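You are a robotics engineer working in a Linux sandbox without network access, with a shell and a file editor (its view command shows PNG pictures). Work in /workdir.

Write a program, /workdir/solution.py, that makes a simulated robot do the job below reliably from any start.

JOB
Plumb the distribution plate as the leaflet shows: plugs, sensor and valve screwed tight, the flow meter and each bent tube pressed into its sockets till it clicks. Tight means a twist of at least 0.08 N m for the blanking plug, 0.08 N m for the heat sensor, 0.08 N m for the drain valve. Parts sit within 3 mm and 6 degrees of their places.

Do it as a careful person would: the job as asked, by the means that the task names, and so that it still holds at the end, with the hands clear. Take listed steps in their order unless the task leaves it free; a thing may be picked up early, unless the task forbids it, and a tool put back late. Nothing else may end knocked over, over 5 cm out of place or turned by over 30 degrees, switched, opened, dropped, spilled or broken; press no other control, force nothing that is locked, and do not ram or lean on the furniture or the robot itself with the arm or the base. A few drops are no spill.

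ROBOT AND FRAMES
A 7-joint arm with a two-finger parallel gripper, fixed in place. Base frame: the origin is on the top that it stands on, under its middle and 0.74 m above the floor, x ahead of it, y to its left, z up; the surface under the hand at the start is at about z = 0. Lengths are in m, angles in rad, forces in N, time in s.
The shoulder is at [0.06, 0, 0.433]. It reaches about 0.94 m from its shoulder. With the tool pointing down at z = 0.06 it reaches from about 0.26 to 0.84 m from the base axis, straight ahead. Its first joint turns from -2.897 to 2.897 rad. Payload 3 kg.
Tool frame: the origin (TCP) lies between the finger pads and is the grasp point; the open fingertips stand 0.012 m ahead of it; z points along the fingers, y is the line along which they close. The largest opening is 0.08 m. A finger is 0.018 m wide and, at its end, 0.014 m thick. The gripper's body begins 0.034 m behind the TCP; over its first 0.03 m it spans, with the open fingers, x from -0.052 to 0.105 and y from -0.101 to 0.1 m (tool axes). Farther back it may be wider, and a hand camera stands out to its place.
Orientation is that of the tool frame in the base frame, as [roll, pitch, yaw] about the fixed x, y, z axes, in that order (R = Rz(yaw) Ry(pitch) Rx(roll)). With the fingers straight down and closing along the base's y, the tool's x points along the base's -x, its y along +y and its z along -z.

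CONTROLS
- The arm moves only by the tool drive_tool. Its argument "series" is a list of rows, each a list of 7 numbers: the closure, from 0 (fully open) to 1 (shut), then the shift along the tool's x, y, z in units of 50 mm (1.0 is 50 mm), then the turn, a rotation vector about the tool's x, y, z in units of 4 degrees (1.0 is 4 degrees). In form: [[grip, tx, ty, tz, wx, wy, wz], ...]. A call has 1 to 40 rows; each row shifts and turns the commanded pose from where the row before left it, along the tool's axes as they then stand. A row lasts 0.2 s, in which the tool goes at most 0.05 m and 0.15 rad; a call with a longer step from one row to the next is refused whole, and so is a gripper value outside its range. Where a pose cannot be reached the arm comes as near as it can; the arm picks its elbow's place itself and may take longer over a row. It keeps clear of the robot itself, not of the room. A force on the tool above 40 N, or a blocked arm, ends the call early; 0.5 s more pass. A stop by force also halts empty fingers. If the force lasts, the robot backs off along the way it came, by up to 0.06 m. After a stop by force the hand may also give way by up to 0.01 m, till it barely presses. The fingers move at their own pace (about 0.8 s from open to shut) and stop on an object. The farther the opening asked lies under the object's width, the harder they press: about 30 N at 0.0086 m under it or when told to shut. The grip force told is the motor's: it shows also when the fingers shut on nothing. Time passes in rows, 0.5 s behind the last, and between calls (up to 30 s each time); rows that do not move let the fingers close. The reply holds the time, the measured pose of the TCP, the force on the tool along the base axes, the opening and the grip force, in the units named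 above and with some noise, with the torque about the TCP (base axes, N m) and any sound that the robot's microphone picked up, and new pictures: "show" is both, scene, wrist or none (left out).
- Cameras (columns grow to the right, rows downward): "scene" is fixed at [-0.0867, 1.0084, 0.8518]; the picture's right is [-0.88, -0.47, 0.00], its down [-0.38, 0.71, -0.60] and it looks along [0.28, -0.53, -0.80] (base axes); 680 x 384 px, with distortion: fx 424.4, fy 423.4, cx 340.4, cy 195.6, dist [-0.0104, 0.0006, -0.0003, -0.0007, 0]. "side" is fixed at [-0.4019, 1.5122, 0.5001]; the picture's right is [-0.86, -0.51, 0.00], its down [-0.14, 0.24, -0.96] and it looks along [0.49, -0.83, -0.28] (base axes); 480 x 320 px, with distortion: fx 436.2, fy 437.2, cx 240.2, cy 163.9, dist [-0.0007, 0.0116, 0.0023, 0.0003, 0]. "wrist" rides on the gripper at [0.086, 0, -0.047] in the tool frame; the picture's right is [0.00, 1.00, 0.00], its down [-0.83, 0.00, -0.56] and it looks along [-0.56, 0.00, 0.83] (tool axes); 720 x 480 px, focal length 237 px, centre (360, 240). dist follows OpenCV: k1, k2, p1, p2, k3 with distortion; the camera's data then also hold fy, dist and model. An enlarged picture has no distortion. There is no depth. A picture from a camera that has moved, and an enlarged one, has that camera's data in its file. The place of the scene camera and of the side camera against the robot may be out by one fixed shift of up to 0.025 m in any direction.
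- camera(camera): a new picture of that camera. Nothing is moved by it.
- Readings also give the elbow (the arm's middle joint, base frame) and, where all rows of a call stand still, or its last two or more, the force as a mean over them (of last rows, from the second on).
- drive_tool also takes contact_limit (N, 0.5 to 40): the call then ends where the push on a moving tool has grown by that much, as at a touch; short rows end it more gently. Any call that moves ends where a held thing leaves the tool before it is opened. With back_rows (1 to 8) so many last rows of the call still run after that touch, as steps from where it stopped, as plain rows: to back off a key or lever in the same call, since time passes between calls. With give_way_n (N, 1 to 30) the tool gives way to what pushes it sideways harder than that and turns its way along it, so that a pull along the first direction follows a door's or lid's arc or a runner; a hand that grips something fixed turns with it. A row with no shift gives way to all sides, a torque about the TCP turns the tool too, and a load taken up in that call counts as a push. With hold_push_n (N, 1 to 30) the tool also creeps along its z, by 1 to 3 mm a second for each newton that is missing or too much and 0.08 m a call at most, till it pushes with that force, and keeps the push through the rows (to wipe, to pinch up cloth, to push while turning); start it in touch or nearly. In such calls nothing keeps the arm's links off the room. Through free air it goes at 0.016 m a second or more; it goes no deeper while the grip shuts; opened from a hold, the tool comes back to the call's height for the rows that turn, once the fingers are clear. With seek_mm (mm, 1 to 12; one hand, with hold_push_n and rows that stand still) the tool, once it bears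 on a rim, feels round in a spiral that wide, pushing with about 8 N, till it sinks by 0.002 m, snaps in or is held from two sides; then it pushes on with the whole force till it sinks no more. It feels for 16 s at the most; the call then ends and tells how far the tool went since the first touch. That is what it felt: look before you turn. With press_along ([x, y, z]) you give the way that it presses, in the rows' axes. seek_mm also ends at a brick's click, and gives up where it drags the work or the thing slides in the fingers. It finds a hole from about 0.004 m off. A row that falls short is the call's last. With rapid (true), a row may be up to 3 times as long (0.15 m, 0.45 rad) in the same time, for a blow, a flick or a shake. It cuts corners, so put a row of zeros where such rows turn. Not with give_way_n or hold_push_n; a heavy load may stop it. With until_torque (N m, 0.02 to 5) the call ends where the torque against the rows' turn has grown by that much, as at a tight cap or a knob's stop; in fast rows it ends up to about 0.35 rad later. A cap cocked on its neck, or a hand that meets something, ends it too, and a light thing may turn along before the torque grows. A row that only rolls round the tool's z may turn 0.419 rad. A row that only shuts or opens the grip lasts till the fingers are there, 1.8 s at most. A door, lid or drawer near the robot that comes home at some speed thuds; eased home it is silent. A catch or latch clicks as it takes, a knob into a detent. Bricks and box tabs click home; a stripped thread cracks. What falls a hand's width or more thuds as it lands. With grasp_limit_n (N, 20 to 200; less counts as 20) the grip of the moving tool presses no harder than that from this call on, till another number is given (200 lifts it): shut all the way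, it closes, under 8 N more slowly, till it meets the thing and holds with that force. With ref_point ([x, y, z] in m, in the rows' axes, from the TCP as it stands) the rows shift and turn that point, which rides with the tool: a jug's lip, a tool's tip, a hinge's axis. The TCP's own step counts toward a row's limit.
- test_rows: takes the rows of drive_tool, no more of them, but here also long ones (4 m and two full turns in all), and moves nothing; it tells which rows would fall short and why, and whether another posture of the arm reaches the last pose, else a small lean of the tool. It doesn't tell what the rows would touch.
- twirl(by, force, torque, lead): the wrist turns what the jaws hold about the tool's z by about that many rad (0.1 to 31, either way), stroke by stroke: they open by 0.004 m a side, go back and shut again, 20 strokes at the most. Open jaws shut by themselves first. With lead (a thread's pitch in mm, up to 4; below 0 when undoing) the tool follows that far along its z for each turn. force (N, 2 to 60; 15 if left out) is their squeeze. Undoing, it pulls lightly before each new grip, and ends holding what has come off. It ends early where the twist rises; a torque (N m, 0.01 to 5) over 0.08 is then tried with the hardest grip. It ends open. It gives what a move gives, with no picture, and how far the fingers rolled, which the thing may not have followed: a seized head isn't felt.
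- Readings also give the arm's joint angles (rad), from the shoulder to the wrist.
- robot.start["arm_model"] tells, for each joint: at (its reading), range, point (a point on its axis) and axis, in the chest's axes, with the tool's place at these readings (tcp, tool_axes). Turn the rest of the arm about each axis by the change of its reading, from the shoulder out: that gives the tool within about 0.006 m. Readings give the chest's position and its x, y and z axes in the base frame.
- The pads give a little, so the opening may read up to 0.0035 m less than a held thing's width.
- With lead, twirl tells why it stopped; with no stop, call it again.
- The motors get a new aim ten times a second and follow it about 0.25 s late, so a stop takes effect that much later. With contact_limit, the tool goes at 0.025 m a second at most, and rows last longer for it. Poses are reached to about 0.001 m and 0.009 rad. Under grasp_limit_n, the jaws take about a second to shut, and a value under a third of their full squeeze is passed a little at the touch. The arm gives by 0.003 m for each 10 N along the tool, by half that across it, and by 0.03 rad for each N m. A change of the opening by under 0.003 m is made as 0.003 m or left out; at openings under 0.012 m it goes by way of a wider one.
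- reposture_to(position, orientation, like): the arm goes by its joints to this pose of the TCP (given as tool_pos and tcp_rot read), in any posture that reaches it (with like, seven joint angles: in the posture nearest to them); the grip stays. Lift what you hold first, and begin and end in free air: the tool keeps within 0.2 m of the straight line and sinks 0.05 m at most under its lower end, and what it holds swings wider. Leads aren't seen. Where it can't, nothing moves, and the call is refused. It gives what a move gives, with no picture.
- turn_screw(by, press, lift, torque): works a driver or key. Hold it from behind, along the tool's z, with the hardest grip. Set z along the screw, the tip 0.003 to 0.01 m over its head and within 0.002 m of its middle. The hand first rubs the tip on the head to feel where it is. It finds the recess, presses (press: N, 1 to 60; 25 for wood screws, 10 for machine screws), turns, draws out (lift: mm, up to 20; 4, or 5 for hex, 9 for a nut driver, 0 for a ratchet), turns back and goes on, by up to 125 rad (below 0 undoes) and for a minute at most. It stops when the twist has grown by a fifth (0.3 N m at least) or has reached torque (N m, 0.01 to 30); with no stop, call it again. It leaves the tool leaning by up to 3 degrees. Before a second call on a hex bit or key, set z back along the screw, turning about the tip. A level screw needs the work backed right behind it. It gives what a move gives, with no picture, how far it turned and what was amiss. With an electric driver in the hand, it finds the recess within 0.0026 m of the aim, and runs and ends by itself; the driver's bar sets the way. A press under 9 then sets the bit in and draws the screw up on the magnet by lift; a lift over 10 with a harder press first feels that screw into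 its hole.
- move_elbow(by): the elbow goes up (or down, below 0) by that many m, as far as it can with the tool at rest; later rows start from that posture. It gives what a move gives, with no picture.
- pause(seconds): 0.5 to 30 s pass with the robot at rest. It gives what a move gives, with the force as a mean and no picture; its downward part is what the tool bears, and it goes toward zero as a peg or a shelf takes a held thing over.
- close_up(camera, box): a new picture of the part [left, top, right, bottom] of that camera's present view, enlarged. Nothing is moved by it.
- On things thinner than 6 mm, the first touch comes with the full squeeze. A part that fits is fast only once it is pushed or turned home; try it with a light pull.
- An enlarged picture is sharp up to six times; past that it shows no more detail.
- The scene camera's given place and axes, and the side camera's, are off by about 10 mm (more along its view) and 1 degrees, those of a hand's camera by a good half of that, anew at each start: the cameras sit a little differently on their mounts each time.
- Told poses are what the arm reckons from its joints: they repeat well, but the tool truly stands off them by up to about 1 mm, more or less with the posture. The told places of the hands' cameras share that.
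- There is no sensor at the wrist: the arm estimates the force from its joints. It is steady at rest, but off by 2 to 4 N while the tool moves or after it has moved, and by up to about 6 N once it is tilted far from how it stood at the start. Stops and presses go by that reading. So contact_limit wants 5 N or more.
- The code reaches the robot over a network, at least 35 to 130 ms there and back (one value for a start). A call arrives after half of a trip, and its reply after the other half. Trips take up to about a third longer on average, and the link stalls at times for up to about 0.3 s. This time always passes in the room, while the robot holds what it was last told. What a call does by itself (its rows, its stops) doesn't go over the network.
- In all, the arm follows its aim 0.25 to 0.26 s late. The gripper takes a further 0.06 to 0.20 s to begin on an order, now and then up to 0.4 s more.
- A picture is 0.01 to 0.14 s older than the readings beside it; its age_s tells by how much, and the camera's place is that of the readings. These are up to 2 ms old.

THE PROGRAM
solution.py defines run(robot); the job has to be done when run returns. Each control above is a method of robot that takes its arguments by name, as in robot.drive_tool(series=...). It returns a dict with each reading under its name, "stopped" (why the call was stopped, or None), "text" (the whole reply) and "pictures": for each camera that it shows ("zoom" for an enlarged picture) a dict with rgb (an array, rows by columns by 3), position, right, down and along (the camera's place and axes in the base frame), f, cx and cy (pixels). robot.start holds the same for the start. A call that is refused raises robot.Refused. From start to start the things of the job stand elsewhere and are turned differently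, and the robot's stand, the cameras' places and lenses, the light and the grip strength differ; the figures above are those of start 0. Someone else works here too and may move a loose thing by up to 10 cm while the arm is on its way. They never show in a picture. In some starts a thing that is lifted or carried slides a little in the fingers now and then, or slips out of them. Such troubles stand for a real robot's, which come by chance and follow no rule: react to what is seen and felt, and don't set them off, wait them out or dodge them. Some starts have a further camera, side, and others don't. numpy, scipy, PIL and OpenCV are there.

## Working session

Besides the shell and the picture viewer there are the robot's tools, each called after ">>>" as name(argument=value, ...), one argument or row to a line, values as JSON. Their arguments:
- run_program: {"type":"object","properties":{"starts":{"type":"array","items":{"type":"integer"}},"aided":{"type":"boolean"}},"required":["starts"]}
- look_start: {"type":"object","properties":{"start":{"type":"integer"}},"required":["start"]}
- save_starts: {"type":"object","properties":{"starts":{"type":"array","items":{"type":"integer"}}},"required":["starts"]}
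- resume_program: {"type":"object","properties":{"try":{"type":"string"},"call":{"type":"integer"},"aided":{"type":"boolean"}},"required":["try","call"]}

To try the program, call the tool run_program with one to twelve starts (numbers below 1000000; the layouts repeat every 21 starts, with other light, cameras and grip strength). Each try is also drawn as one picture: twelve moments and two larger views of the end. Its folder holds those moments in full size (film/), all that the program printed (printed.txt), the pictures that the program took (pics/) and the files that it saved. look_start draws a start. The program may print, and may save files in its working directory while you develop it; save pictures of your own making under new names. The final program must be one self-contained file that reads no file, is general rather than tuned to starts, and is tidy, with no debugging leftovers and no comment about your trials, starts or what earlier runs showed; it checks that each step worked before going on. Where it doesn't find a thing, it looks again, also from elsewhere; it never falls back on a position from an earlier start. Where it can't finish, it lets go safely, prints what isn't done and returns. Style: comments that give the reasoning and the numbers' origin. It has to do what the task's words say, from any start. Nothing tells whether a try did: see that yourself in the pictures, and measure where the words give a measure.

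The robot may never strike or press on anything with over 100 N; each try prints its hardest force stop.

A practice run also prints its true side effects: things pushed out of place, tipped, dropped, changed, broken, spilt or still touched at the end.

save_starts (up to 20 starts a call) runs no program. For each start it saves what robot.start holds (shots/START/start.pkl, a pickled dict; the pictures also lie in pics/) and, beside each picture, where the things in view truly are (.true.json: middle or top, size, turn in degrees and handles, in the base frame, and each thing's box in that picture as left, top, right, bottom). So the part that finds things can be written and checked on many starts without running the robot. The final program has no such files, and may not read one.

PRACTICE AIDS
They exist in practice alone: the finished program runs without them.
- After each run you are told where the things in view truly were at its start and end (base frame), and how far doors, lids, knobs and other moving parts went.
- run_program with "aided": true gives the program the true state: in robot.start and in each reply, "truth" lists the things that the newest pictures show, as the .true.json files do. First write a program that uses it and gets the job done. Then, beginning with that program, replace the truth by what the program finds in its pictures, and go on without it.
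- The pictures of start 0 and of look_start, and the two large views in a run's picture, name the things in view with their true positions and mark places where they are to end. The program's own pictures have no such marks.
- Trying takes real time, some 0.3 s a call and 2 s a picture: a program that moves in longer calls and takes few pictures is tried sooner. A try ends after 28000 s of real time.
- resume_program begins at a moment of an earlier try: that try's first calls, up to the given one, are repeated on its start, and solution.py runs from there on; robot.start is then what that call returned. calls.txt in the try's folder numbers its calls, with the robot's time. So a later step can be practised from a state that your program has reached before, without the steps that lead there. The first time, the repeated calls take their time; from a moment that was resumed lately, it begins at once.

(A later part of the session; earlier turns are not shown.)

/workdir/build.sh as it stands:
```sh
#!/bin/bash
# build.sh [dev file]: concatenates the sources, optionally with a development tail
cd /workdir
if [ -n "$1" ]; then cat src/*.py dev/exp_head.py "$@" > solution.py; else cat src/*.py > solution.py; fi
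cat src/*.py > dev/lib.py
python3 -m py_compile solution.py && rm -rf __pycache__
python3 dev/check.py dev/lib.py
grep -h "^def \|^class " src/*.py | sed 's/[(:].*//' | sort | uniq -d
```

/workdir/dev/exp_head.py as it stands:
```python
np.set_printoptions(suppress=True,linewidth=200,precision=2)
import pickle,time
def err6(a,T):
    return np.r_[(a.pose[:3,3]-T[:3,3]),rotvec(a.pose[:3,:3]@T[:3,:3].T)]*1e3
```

```bash
cd /workdir; cat runs/049_start*/log.txt
```

```text
   0    0 [ 0.91 -0.91  1.11  2.73  0.89  1.13  1.32] [-0.08  0.33  0.33]
   4    6   rp True [ 1.6  -1.39  1.1   1.9   1.2   1.99  1.2 ] [-0.42 -0.2   0.48] [0.3 0.4 0. ]
   8    8   rp True [ 1.66 -1.5   0.02  1.8  -0.01  2.4   1.26] [ 0.06 -0.11  0.78] [-0.1 -0.5 -0.1]
  11   11   rp True [ 0.74 -1.2   0.01  2.2   0.02  2.    1.16] [0.15 0.09 0.71] [0.5 0.5 0.9]
  13   12   rp True [ 0.98 -0.72  0.    2.4   0.    1.4   1.19] [0.25 0.29 0.56] [ 1.2  0.3 -0.2]
  15   14   rp True [ 1.22 -0.25 -0.02  2.6  -0.01  0.79  1.21] [0.21 0.39 0.34] [1.6 0.2 0.7]
  15   14 left [ 1.22 -0.25 -0.02  2.6  -0.01  0.79  1.21] [0.21 0.39 0.34]
  20   17   rp True [ 1.21 -0.18 -0.02  2.57 -0.01  0.75  0.03] [0.22 0.4  0.33] [ 1.1 -0.5 -0.5]
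  21   17 plate [0.28 0.45 0.  ] [ 1.21 -0.18 -0.02  2.57 -0.01  0.75  0.03]
   0    0 [ 1.39 -0.3   0.48  2.57  0.18  0.84  1.73] [-0.07  0.4   0.36]
   1    2   rp True [ 1.23 -0.25 -0.02  2.6  -0.01  0.79  1.2 ] [0.21 0.39 0.34] [-1.5 -0.9 -1.2]
   1    2 left [ 1.23 -0.25 -0.02  2.6  -0.01  0.79  1.2 ] [0.21 0.39 0.34]
   5    5   rp True [ 1.2  -0.09 -0.03  2.46 -0.01  0.77  0.03] [0.24 0.43 0.33] [-2.  -0.1 -0.3]
   6    5 plate [0.27 0.46 0.  ] [ 1.2  -0.09 -0.03  2.46 -0.01  0.77  0.03]
   0    0 [ 0.86 -0.88  1.23  2.76  0.98  1.05  1.28] [-0.09  0.32  0.3 ]
   5    6   rp True [ 1.6  -1.41  1.1   1.9   1.2   2.    1.2 ] [-0.42 -0.2   0.48] [ 1.7  1.3 -0.3]
   8    8   rp True [ 2.09 -1.12  0.68  1.91  0.33  1.96  1.61] [-0.24 -0.11  0.7 ] [ 1.8 -1.   0. ]
  11   11   rp True [ 0.52 -1.28 -0.36  1.78  0.11  2.46  0.07] [ 0.06 -0.11  0.78] [3.9 0.7 1.6]
  15   14   rp True [ 0.74 -1.2   0.01  2.2   0.02  2.    1.16] [0.15 0.09 0.71] [ 0.  -0.3  1.1]
  16   15   rp True [ 0.98 -0.72 -0.    2.4   0.01  1.4   1.18] [0.25 0.29 0.57] [ 1.5 -0.2  1.1]
  18   17   rp True [ 1.22 -0.25 -0.02  2.6  -0.01  0.79  1.21] [0.21 0.39 0.34] [2.2 0.5 0.7]
  18   17 left [ 1.22 -0.25 -0.02  2.6  -0.01  0.79  1.21] [0.21 0.39 0.34]
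  23   20   rp True [ 1.22 -0.12 -0.01  2.5  -0.01  0.76  0.02] [0.22 0.43 0.33] [ 0.7 -0.5  2.1]
  25   20 plate [0.27 0.45 0.  ] [ 1.22 -0.12 -0.01  2.5  -0.01  0.76  0.02]
```

```bash
cd /workdir; ./build.sh; awk 'length>120' solution.py; diff dev/keep/solution_v3.py solution.py; cat runs/044_start90/printed.txt; wc -l runs/044_start90/calls.txt; grep -n -i "stop\|force" runs/044_start90/calls.txt | head; head -5 runs/044_start90/calls.txt; ls runs/044_start90; ls runs/044_start90/pics | wc -l
```

```text
1460a1461,1481
> def leave_mast(arm):
>     """Unfolds the arm toward the front if it starts behind the mast, or so near it that no way would count as clear.
> 
>     A forearm behind the mast cannot pass it. It backs away, swings over the shoulder while the upper arm lies out
>     to the right, and comes down in front. That way stays under 1.1 m, and so under the lamp over the bench.
>     """
>     forearm = arm.joints.forward(arm.posture[None])[2][0, 2]
>     if forearm[0] < -0.14:                                      # the mast's front
>         R = arm.pose[:3, :3]
>         go(arm, [frame(R, [arm.pose[0, 3], 0.42, 0.42]), frame(R, [-0.33, 0.38, 0.5])])
>         postures = np.array([[1.6, -1.4, 1.1, 1.9, 1.2, 2, 1.2], [1.6, -1.5, 0, 1.8, 0, 2.4, 1.2],
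>                              [0.8, -1.2, 0, 2.2, 0, 2, 1.2]])
>         if not all(hop(arm, *stop) for stop in zip(arm.joints.forward(postures)[0], postures)):
>             raise Trouble('the arm does not get round the mast')
>     elif links_room(arm, [STAND], arm.posture[None])[0] >= AT_EASE:
>         return
>     hand = from_polar([0.42, 1.2, 0.34, 0, 0, -1.2])            # higher than the leaflet, and short of it
>     if not hop(arm, hand, postures_for(arm, [STAND], [[hand]])[0][0]):
>         go(arm, [hand])
> 
> 
2511a2533
>     leave_mast(cell.arm)
All parts are fitted.
1142 runs/044_start90/calls.txt
1 0.1 s camera
2 2.4 s reposture_to
3 2.5 s close_up
4 3.7 s reposture_to
5 3.9 s close_up
calls.txt
film
film.png
pics
printed.txt
solution.py
368
```

```bash
cd /workdir; cat src/70_grasp.py | sed -n 1,400p | grep -n "def \|feel\|follow\|go(" ; cat src/80_work.py
```

```text
21:def mouth(kind):
26:def hand_skin(openings):
33:def backed(hands, by=STANDOFF):
37:def lifted(poses, by):
41:def ride(poses, points):
46:def tilt(hands):
50:def squeeze(slack, ample=0.004):
55:def leaning(ups, widths):
72:    def __init__(self, part, offset=(0, 0)):
95:    def __getitem__(self, i):
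98:    def axial(self):
102:    def fits(self, some):
108:    def taking(self, cell, turns, some):
120:    def blindness(self, some):
139:def errand(hands, screwing=False):
144:def access(cell, part, poses, hands, widths):
178:def plan_move(cell, grips, goals, extra, limit, exact=False):
216:def open_spots(cell, part, count=2):
233:def parking(kind, pose, spots):
239:def on_table(kind, pose):
243:def come_to_rest(kind, pose):
249:def height_of_weight(kind, pose):
253:def landings(kind, rest):
270:def plan_fitting(cell, grips, place):
277:def plan_standing(cell, grips, limit=9):
288:def plan_lying(cell, grips, limit, useful=lambda pose: True):
308:def ever_bolder(cell):
316:def plan_aside(cell, part):
325:def in_its_holes(kind, pose, place):
330:def plan_step(cell, part, place):
332:    def grips_at(pose):
337:    def useful(pose):
362:def first_move(cell, part, plan, waiting=()):

# ------------------------------------------------------------------------------------------------
# Taking and leaving parts
# ------------------------------------------------------------------------------------------------

GIVE = 0.0003           # m for each N that the arm gives along the tool
# Between the pads a part can slide and roll, but hardly shift across or swivel; in the frame of its hold.
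SLIP = np.array([0.003, 0.0005, 0.003, 8 * DEG, 4 * DEG, 0.5 * DEG])


class Load:
    """A part in the fingers, with its pose in the tool frame and its width as the fingers read it."""

    def __init__(self, part, grip, pose, width):
        self.part, self.kind, self.grip, self.pose, self.width = part, part.model, grip, pose, width

    @property
    def skin(self):
        return put(self.pose, self.kind.skin[::3])


def check_hold(cell):
    """Notes where the held part is now, or that it is gone."""
    arm, load = cell.arm, cell.load
    load.part.pose = arm.pose @ load.pose
    if arm.width < 0.005:
        cell.load = None
        lose(cell, load.part)
        raise Trouble(f'the {load.kind.name} is not in the fingers')


def last_look(cell, move):
    """Sees from the standoff that the part is still there, and takes out the arm's error at this posture."""
    part, kind, hold = move.part, move.part.model, move.grip.hold
    view = cell.snap(put(part.pose, kind.skin), 40).grained(put(part.pose, kind.middle), 0.0005)
    hidden, sigma = screen(cell.things(part)), np.array([0.0015] * 3 + [0.0003 / kind.size] * 3)
    pose, found, seen = fit_outline(kind, part.pose, part.views + [view], hidden, sigma, 0.0012, 0.0008, hold)
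    usual, score = found[:-1].sum() / seen[:-1].sum(), found[-1] / (seen[-1] + 1e-9)
    if seen[-1] > 3 and score < 0.6 * usual:
        # In a strained posture the part may show some mm off, which is more than a fit reaches.
        steps = np.linspace(-0.005, 0.005, 15)
        poses = np.array([shifted(part.pose, view.pose[:3, :2] @ [x, y]) for x in steps for y in steps])
        start = poses[np.argmax(rough_score(kind, poses, [view]))]
        other, found, seen = fit_outline(kind, start, [view], hidden, sigma / 2, 0.0012, pivot=hold)
        if found[0] > 0.6 * usual * max(seen[0], 3):
            pose = other
        elif score < 0.4 * usual:
            raise Trouble(f'the {kind.name} has been moved')
    point = put(move.turn, hold[:3, 3])
    part.pose = shifted(part.pose, put(pose, point) - put(part.pose, point))


def take(cell, move, screwing):
    """Closes the fingers on the part with the move's grip."""
    arm, part, kind, grip = cell.arm, move.part, move.part.model, move.grip
    arm.grip(grip.width + 2 * cell.play)
    hand = part.pose @ move.turn @ grip.hand
    cell.failed.append(hand)        # till the move has worked
    travel(arm, backed(hand), cell.things(), then=errand(hand, screwing))
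    last_look(cell, move)
    part.views = []
    hand = part.pose @ move.turn @ grip.hand
    if not arm.reaches([hand]):
        raise Trouble(f'the {kind.name} is out of reach')
    go(arm, [backed(hand, 0.035)])
    if feel(arm, backed(hand, 0.003)):
        feel(arm, hand)
    # A hand that stopped short will do as long as the pads, which end at z = 0.012, still cover the hold.
    pose = shifted(inv(grip.hand), put(inv(arm.pose), hand[:3, 3]) * [1, 0, 1])
    if put(pose, grip.hold[:3, 3])[2] > 0.0105 or apart(arm.pose, hand)[0] > 0.006:
        raise Trouble(f'the fingers met something on their way to the {kind.name}')
    arm.grip(0)
    cell.load = Load(part, grip, pose, arm.width)
    check_hold(cell)
    if not grip.rough and abs(arm.width - grip.width + 0.0007) > 0.003:
        let_go(cell)
        raise Trouble(f'the fingers did not close squarely on the {kind.name}')


def lift_off(cell):
    """Lifts the held part clear of what it stood in. Tells whether it came free; else it is left as it was."""
    start = cell.arm.pose
    free = feel(cell.arm, lifted(start, 0.03), 12)
    if not free and cell.arm.width > 0.005:
        feel(cell.arm, start)
    check_hold(cell)
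    return free


def let_go(cell):
    """Opens the fingers round the part, and draws them back."""
    arm, load = cell.arm, cell.load
    load.part.pose, cell.load = arm.pose @ load.pose, None
    arm.grip(max(load.width, load.grip.width) + 2 * cell.play)
    if not feel(arm, backed(arm.pose, 0.035)):
        raise Trouble('the fingers are caught')
    go(arm, [backed(arm.pose, STANDOFF - 0.035)])


def relax(arm, idle):
    """Takes the push off, so that the hand does not spring down when it opens."""
    for _ in range(4):
        push = arm.force[2] - idle[2]
        if push < 4:
            break
        go(arm, [lifted(arm.pose, GIVE * (push - 1))], rest=2)


def carry_to(cell, goal, height, screwing=False):
    """Brings the held part to a height over the goal."""
    load, hand = cell.load, goal @ inv(cell.load.pose)
    try:
        travel(cell.arm, lifted(hand, height), cell.things(load.part), load.skin, errand(hand, screwing))
    finally:
        check_hold(cell)


def second_view(cell, part, error=np.eye(4)):
    """The part as the fixed camera sees it, in a list that is empty if that camera could not be calibrated.

    The hand's camera sees a held tube edge-on, and so cannot tell how far it has slid along the pads.
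    error takes the plate's true pose to the one that it seems to have from the hand.
    """
    if not cell.scene_known:
        return []
    view = cell.snap_from_afar(put(part.pose, part.model.skin))
    view.pose = error @ view.pose
    return [view]


def fit_in_hand(cell, views, wobble):
    """Finds the held part's pose anew, also where it has slid by more than a fit reaches. Gives its score."""
    load, hand = cell.load, cell.arm.pose
    kind, hold = load.kind, load.grip.hold
    views = [view.grained(hand[:3, 3], 0.00025) for view in views]

    def fitted(pose, trust):
        pose, found, seen = fit_outline(kind, pose, views, screen(cell.fitted), SLIP, 0.0015, wobble, hold)
        return trust * found.sum() / (seen.sum() + 3), pose

    slips = np.random.default_rng(0).normal(size=(2500, 6)) * SLIP * np.linspace(0.3, 2, 2500)[:, None]
    poses = hand @ load.pose @ hold @ np.array([nudge(slip) for slip in slips]) @ inv(hold)
    poses, scores = climb(kind, poses[np.argsort(-rough_score(kind, poses, views))[:30]], views)
    others = poses[spread_out(signature(kind, poses), np.argsort(-scores), 0.002, 3)]
    score, pose = best_first([fitted(hand @ load.pose, 1)] + [fitted(pose, 0.9) for pose in others])[0]
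    load.pose = inv(hand) @ pose
    check_hold(cell)
    return score


def set_down(cell, goal):
    """Puts the held part down on the table, about at the goal."""
    arm, load = cell.arm, cell.load
    carry_to(cell, goal, 0.025)
    if not load.grip.rough:
        fit_in_hand(cell, second_view(cell, load.part) + [cell.snap(put(load.part.pose, load.kind.skin))], 0.001)
    hand = goal @ inv(load.pose)
    if least_gap(cell.things(load.part), [hand], np.r_[PALM_SKIN, finger_skin(load.width + 2 * cell.play)])[0] < -0.001:
        hand = goal @ load.grip.hand        # the part has slid too far for the hand to make up for it
    feel(arm, lifted(hand, 0.012))
    arm.follow([], rest=3)
    idle = arm.force
    feel(arm, lifted(hand, -0.003), 7)      # a part that leans topples if it falls even a little
    check_hold(cell)
    relax(arm, idle)
    let_go(cell)


# ------------------------------------------------------------------------------------------------
# Fitting parts
# ------------------------------------------------------------------------------------------------

LEAD = 0.001337         # of the threads, measured over their three turns
TIGHT = 0.15            # N m; nearly twice the least that counts as tight, and the threads bear it
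PRESS = 28              # N; push fits need 24 N at most, and the force reading is off by up to 4 N
HOME = 0.002            # seated parts show within 1 mm of their seats, and loose ones stand 2 to 4 mm higher


def look_at_place(cell, part, place):
    """Pictures of the part and its place, and the place as it shows from the hand, with the arm's error in it."""
    # The spacing of the next sockets tells the plate's distance.
    around = put(place, part.model.feet)[:, None] + np.r_[np.eye(3)[:2], -np.eye(3)[:2]] * 0.045
    view = cell.snap(np.r_[put(part.pose, part.model.skin), around.reshape(-1, 3)])
    sigma = np.array([0.001, 0.001, 0.0006, 0.004, 0.004, 0.004])
    plate, found, seen = fit_outline(PLATE, cell.plate, [view], screen(cell.fitted + cell.loose), sigma, 0.0015,
                                     pivot=inv(cell.plate) @ place)
    if found[0] < 0.2 * seen[0]:
        raise Trouble('the plate does not show clearly')
    error = plate @ inv(cell.plate)
    return second_view(cell, part, error) + [view], error @ place


def aim(cell, place):
    """Looks at the held part over its place. Gives the pose of the hand that puts it there."""
    load = cell.load
    check_hold(cell)
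    views, goal = look_at_place(cell, load.part, place)
    if fit_in_hand(cell, views, 0.0002) < 0.2:
        raise Trouble(f'the {load.kind.name} does not show clearly in the fingers')
    hand = goal @ inv(load.pose)
    if load.kind.screwed:           # the hand stays upright, since it is to turn about its own axis
        if tilt(load.pose) > 8 * DEG:
            raise Trouble(f'the {load.kind.name} sits askew in the fingers')
        hand = shifted(place @ load.grip.hand, goal[:3, 3] - (place @ load.grip.hand @ load.pose)[:3, 3])
    points = np.r_[PALM_SKIN, finger_skin(load.width + 0.004)]
    if least_gap(cell.things(load.part), [hand], points)[0] < -0.001 or not cell.arm.reaches([hand]):
        raise Trouble(f'the {load.kind.name} has slid too far in the fingers')
    return hand


def steer(arm, load, hand, heights):
    """Lowers the part to the heights over the hand's goal in turn. Gives how far its feet are off at the end.

    Joints that stand still stick, so errors are best taken out on the way down.
    """
    for height in heights:
        go(arm, [lifted(hand, height)], 0.004, rest=2)
    feet = put(load.pose, load.kind.feet)
    return length((put(arm.pose, feet) - put(hand, feet))[:, :2]).max()


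def bear_down(cell, idle, force, done=lambda: False):
    """Lowers the hand in steps worth 4 N till it pushes with the force, or done() holds. Tells which."""
    for _ in range(30):
        if done():
            return True
        if cell.arm.force[2] - idle[2] > force:
            break
        go(cell.arm, [lifted(cell.arm.pose, -4 * GIVE)], rest=2)
        check_hold(cell)
    return False


def lower_in(cell, place):
    """Sets the held part's feet into their holes. Gives the force that the idle hand reads."""
    arm, load = cell.arm, cell.load
    rim = mouth(load.kind)
    carry_to(cell, place, rim + 0.022, load.kind.screwed)
    steer(arm, load, aim(cell, place), rim + np.array([0.012, 0.008]))
    for _ in range(4):
        hand = aim(cell, place)
        for _ in range(3):
            if steer(arm, load, hand, rim + np.array([0.005, 0.003, 0.0015])) < 0.0004:
                break
        idle = arm.force

        def under(height):
            return arm.pose[2, 3] - hand[2, 3] < height

        if load.kind.screwed:       # its thread meets the port's 0.3 mm under the rim
            bear_down(cell, idle, 4, lambda: under(rim - 0.002))
            if under(rim + 0.002):
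                return idle
        else:                       # its feet slide down to 3 mm over their seats
            if not bear_down(cell, idle, 12, lambda: under(0.005)):
                relax(arm, idle)
                arm.follow([], rest=5, hold_push_n=10, seek_mm=3, press_along=(-arm.pose[2, :3]).tolist())
                check_hold(cell)
            if under(0.007):
                return idle
        relax(arm, idle)
        go(arm, [lifted(hand, rim + 0.008)], 0.004, rest=2)
    raise Trouble(f'the {load.kind.name} does not go into its holes')


def screw_in(cell):
    """Screws the held part in, stroke by stroke. Tells whether it came tight."""
    arm, start, turned = cell.arm, cell.arm.pose, 0.0
    for _ in range(round(4.5 * 2 * np.pi / STROKE)):        # the threads have three turns
        reply = arm.note(cell.robot.twirl(by=STROKE, lead=LEAD * 1000, torque=TIGHT))
        arm.opening, turned = arm.width, turned + abs(reply['fingers rolled'])
        if reply['stopped']:
            return 'twist' in reply['stopped']
        go(arm, [lifted(start, -LEAD * turned / 2 / np.pi)], rest=2)
    return False


def press_in(cell, idle):
    """Presses the held part down till it clicks. Tells whether it did, or else withstands a light pull."""
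    arm = cell.arm
    fast = bear_down(cell, idle, PRESS, lambda: any('snap' in sound for sound in arm.sounds))
    relax(arm, idle)
    if not fast:
        start = arm.pose
        go(arm, [lifted(start, 0.003)], rest=3)
        fast = arm.pose[2, 3] - start[2, 3] < 0.0012 and arm.force[2] - idle[2] < -3
        go(arm, [lifted(arm.pose, -0.003)], rest=2)
    return fast


def heights_over_seat(cell, part, place):
    """How high the part's feet show over their seats, in fits from two heights; best first."""
    part.pose = place
    views, goal = look_at_place(cell, part, place)
    views = [view.grained(goal[:3, 3], 0.00025) for view in views]
    sigma = np.array([0.0002, 0.0002, 0.003, 0.01, 0.02, 0.002])
    fits = [fit_outline(part.model, lifted(goal, rise), views, screen(cell.things(part)), sigma, 0.0015, 0.0002)
            for rise in (0, 0.003)]
    return [put(inv(goal) @ pose, part.model.feet)[:, 2].max() if score > 0.25 else np.inf
            for score, pose in best_first([(found.sum() / (seen.sum() + 3), pose) for pose, found, seen in fits])]


def is_home(cell, part, place):
    """Whether the part is seen to sit at its place. Seen edge-on, a tube does not show its height."""
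    if max(heights_over_seat(cell, part, place)) < HOME:
        return True
    hands = cell.vantages(put(place, part.model.middle), 0.2)[0]
    if len(hands):
        sights = unit(carry(hands, CAMERA[None, :3, 3])[:, 0] - place[:3, 3])
        travel(cell.arm, hands[np.argmax(abs(sights @ place[:3, 1]))], cell.things())
    return heights_over_seat(cell, part, place)[0] < HOME


def advance(cell, part, place):
    """Makes one move toward fitting the part. Tells whether it is fitted now."""
    arm = cell.arm
    move = first_move(cell, part, lambda *args: plan_step(*args, place))
    if not move:
        raise DeadEnd(f'there is no way to take hold of the {part.model.name}')
    begun, last = (move.part is part and in_its_holes(part.model, pose, place) for pose in (part.pose, move.goal))
    part = move.part
    take(cell, move, begun and part.model.screwed)
    arm.sounds.clear()
    idle = arm.force
    # A thread that has not caught is lifted and aimed anew; a part that stands in its sockets is only pressed.
    if not (begun and last and not part.model.screwed) and lift_off(cell):
        cell.failed.pop()
        if not last:
            set_down(cell, move.goal)
            return False
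        idle = lower_in(cell, move.goal)
    elif not begun:
        let_go(cell)
        raise Trouble(f'the {part.model.name} is caught')
    fast = screw_in(cell) if part.model.screwed else press_in(cell, idle)
    let_go(cell)
    if not fast:
        raise Trouble(f"the {part.model.name} did not {'come tight' if part.model.screwed else 'click'}")
    if not is_home(cell, part, move.goal):
        raise Trouble(f'the {part.model.name} does not sit at its place')
    cell.loose.remove(part)
    cell.fitted.append(part)
    if len(cell.loose) + len(cell.fitted) == len(STEPS):
        cell.searches = 0
    return True


# ------------------------------------------------------------------------------------------------
# The job
# ------------------------------------------------------------------------------------------------


def clear_hand(cell):
    """Puts down what the hand still holds, in the rest that is nearest to how it is held, and draws back."""
    arm, load = cell.arm, cell.load
    if load:
        arm.grip(0)
        check_hold(cell)
        lift_off(cell)
        kind, now = load.kind, load.part.pose
        poses = come_to_rest(kind, now), on_table(kind, now)
        goals = np.concatenate([parking(kind, pose, open_spots(cell, load.part, 3)) for pose in poses])
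        costs, blockers = access(cell, load.part, goals, goals @ inv(load.pose), np.full(len(goals), load.width))
        costs += 10 * np.array([len(some) for some in blockers]) + (np.arange(len(goals)) >= len(goals) / 2)
        load.grip = load.grip._replace(hand=inv(load.pose))
        set_down(cell, goals[np.argmin(costs)])
    elif least_gap(cell.things(), [arm.pose], finger_skin(arm.width))[0] < 0.02:
        feel(arm, backed(arm.pose, 0.04))


def persist(cell, action, tries):
    """Repeats the action till it tells of success, and clears the hand after any trouble."""
    troubled = False
    while tries > 0:
        tries -= 1
        try:
            if troubled:
                clear_hand(cell)
            troubled = False
            if action():
                return True
        except Exception as trouble:        # a refused call or a fit without a result is met like any other trouble
            print(f'Trying again, since {trouble}.')
            troubled = True
            tries -= 4 * isinstance(trouble, DeadEnd)
    return False


def look_over_table(cell):
    leave_mast(cell.arm)
    settle_doubts(cell, take_stock(cell, cell.survey()))
    return True


def work_on(cell, kind, place):
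    """Finds a part of the kind and advances it by one move. Tells whether it is fitted now."""
    find_missing(cell)
    parts = [part for part in cell.loose if part.model is kind]
    if not parts:
        search_table(cell)
        return False
    part = min(parts, key=lambda part: (not in_its_holes(kind, part.pose, place), part.troubles // 2, lean(part.pose)))
    part.troubles += 1
    fitted = advance(cell, part, place)
    part.troubles -= 1
    return fitted


def withdraw(cell):
    clear_hand(cell)
    cell.arm.follow([lifted(cell.arm.pose, 0.1)])
    return True


def leave_load(cell):
    """Lowers a part that could not be taken to an open spot till it touches, and lets go of it there."""
    arm = cell.arm
    feel(arm, lifted(arm.pose, -arm.pose[2, 3]), 7)
    arm.grip(arm.width + 2 * PLAY)
    feel(arm, backed(arm.pose))


def run(robot):
    cell = Cell(robot)
    if persist(cell, lambda: look_over_table(cell), 3):
        for kind, place in STEPS:
            if not persist(cell, lambda: work_on(cell, kind, cell.plate @ place), 20):
                break
    if not persist(cell, lambda: withdraw(cell), 3) and cell.load:
        leave_load(cell)
    left = [kind.name for kind, _ in STEPS[len(cell.fitted):]]
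    print('Not done: ' + ', '.join(left) + '.' if left else 'All parts are fitted.')
```

```bash
cd /workdir; cp solution.py dev/keep/solution_v4.py; rm -rf dev/keep/src_v4; cp -r src dev/keep/src_v4; grep -c "" solution.py; grep -n "_LOG\|USE_CACHE\|truth\|open(" solution.py | head
```

```text
2575
```

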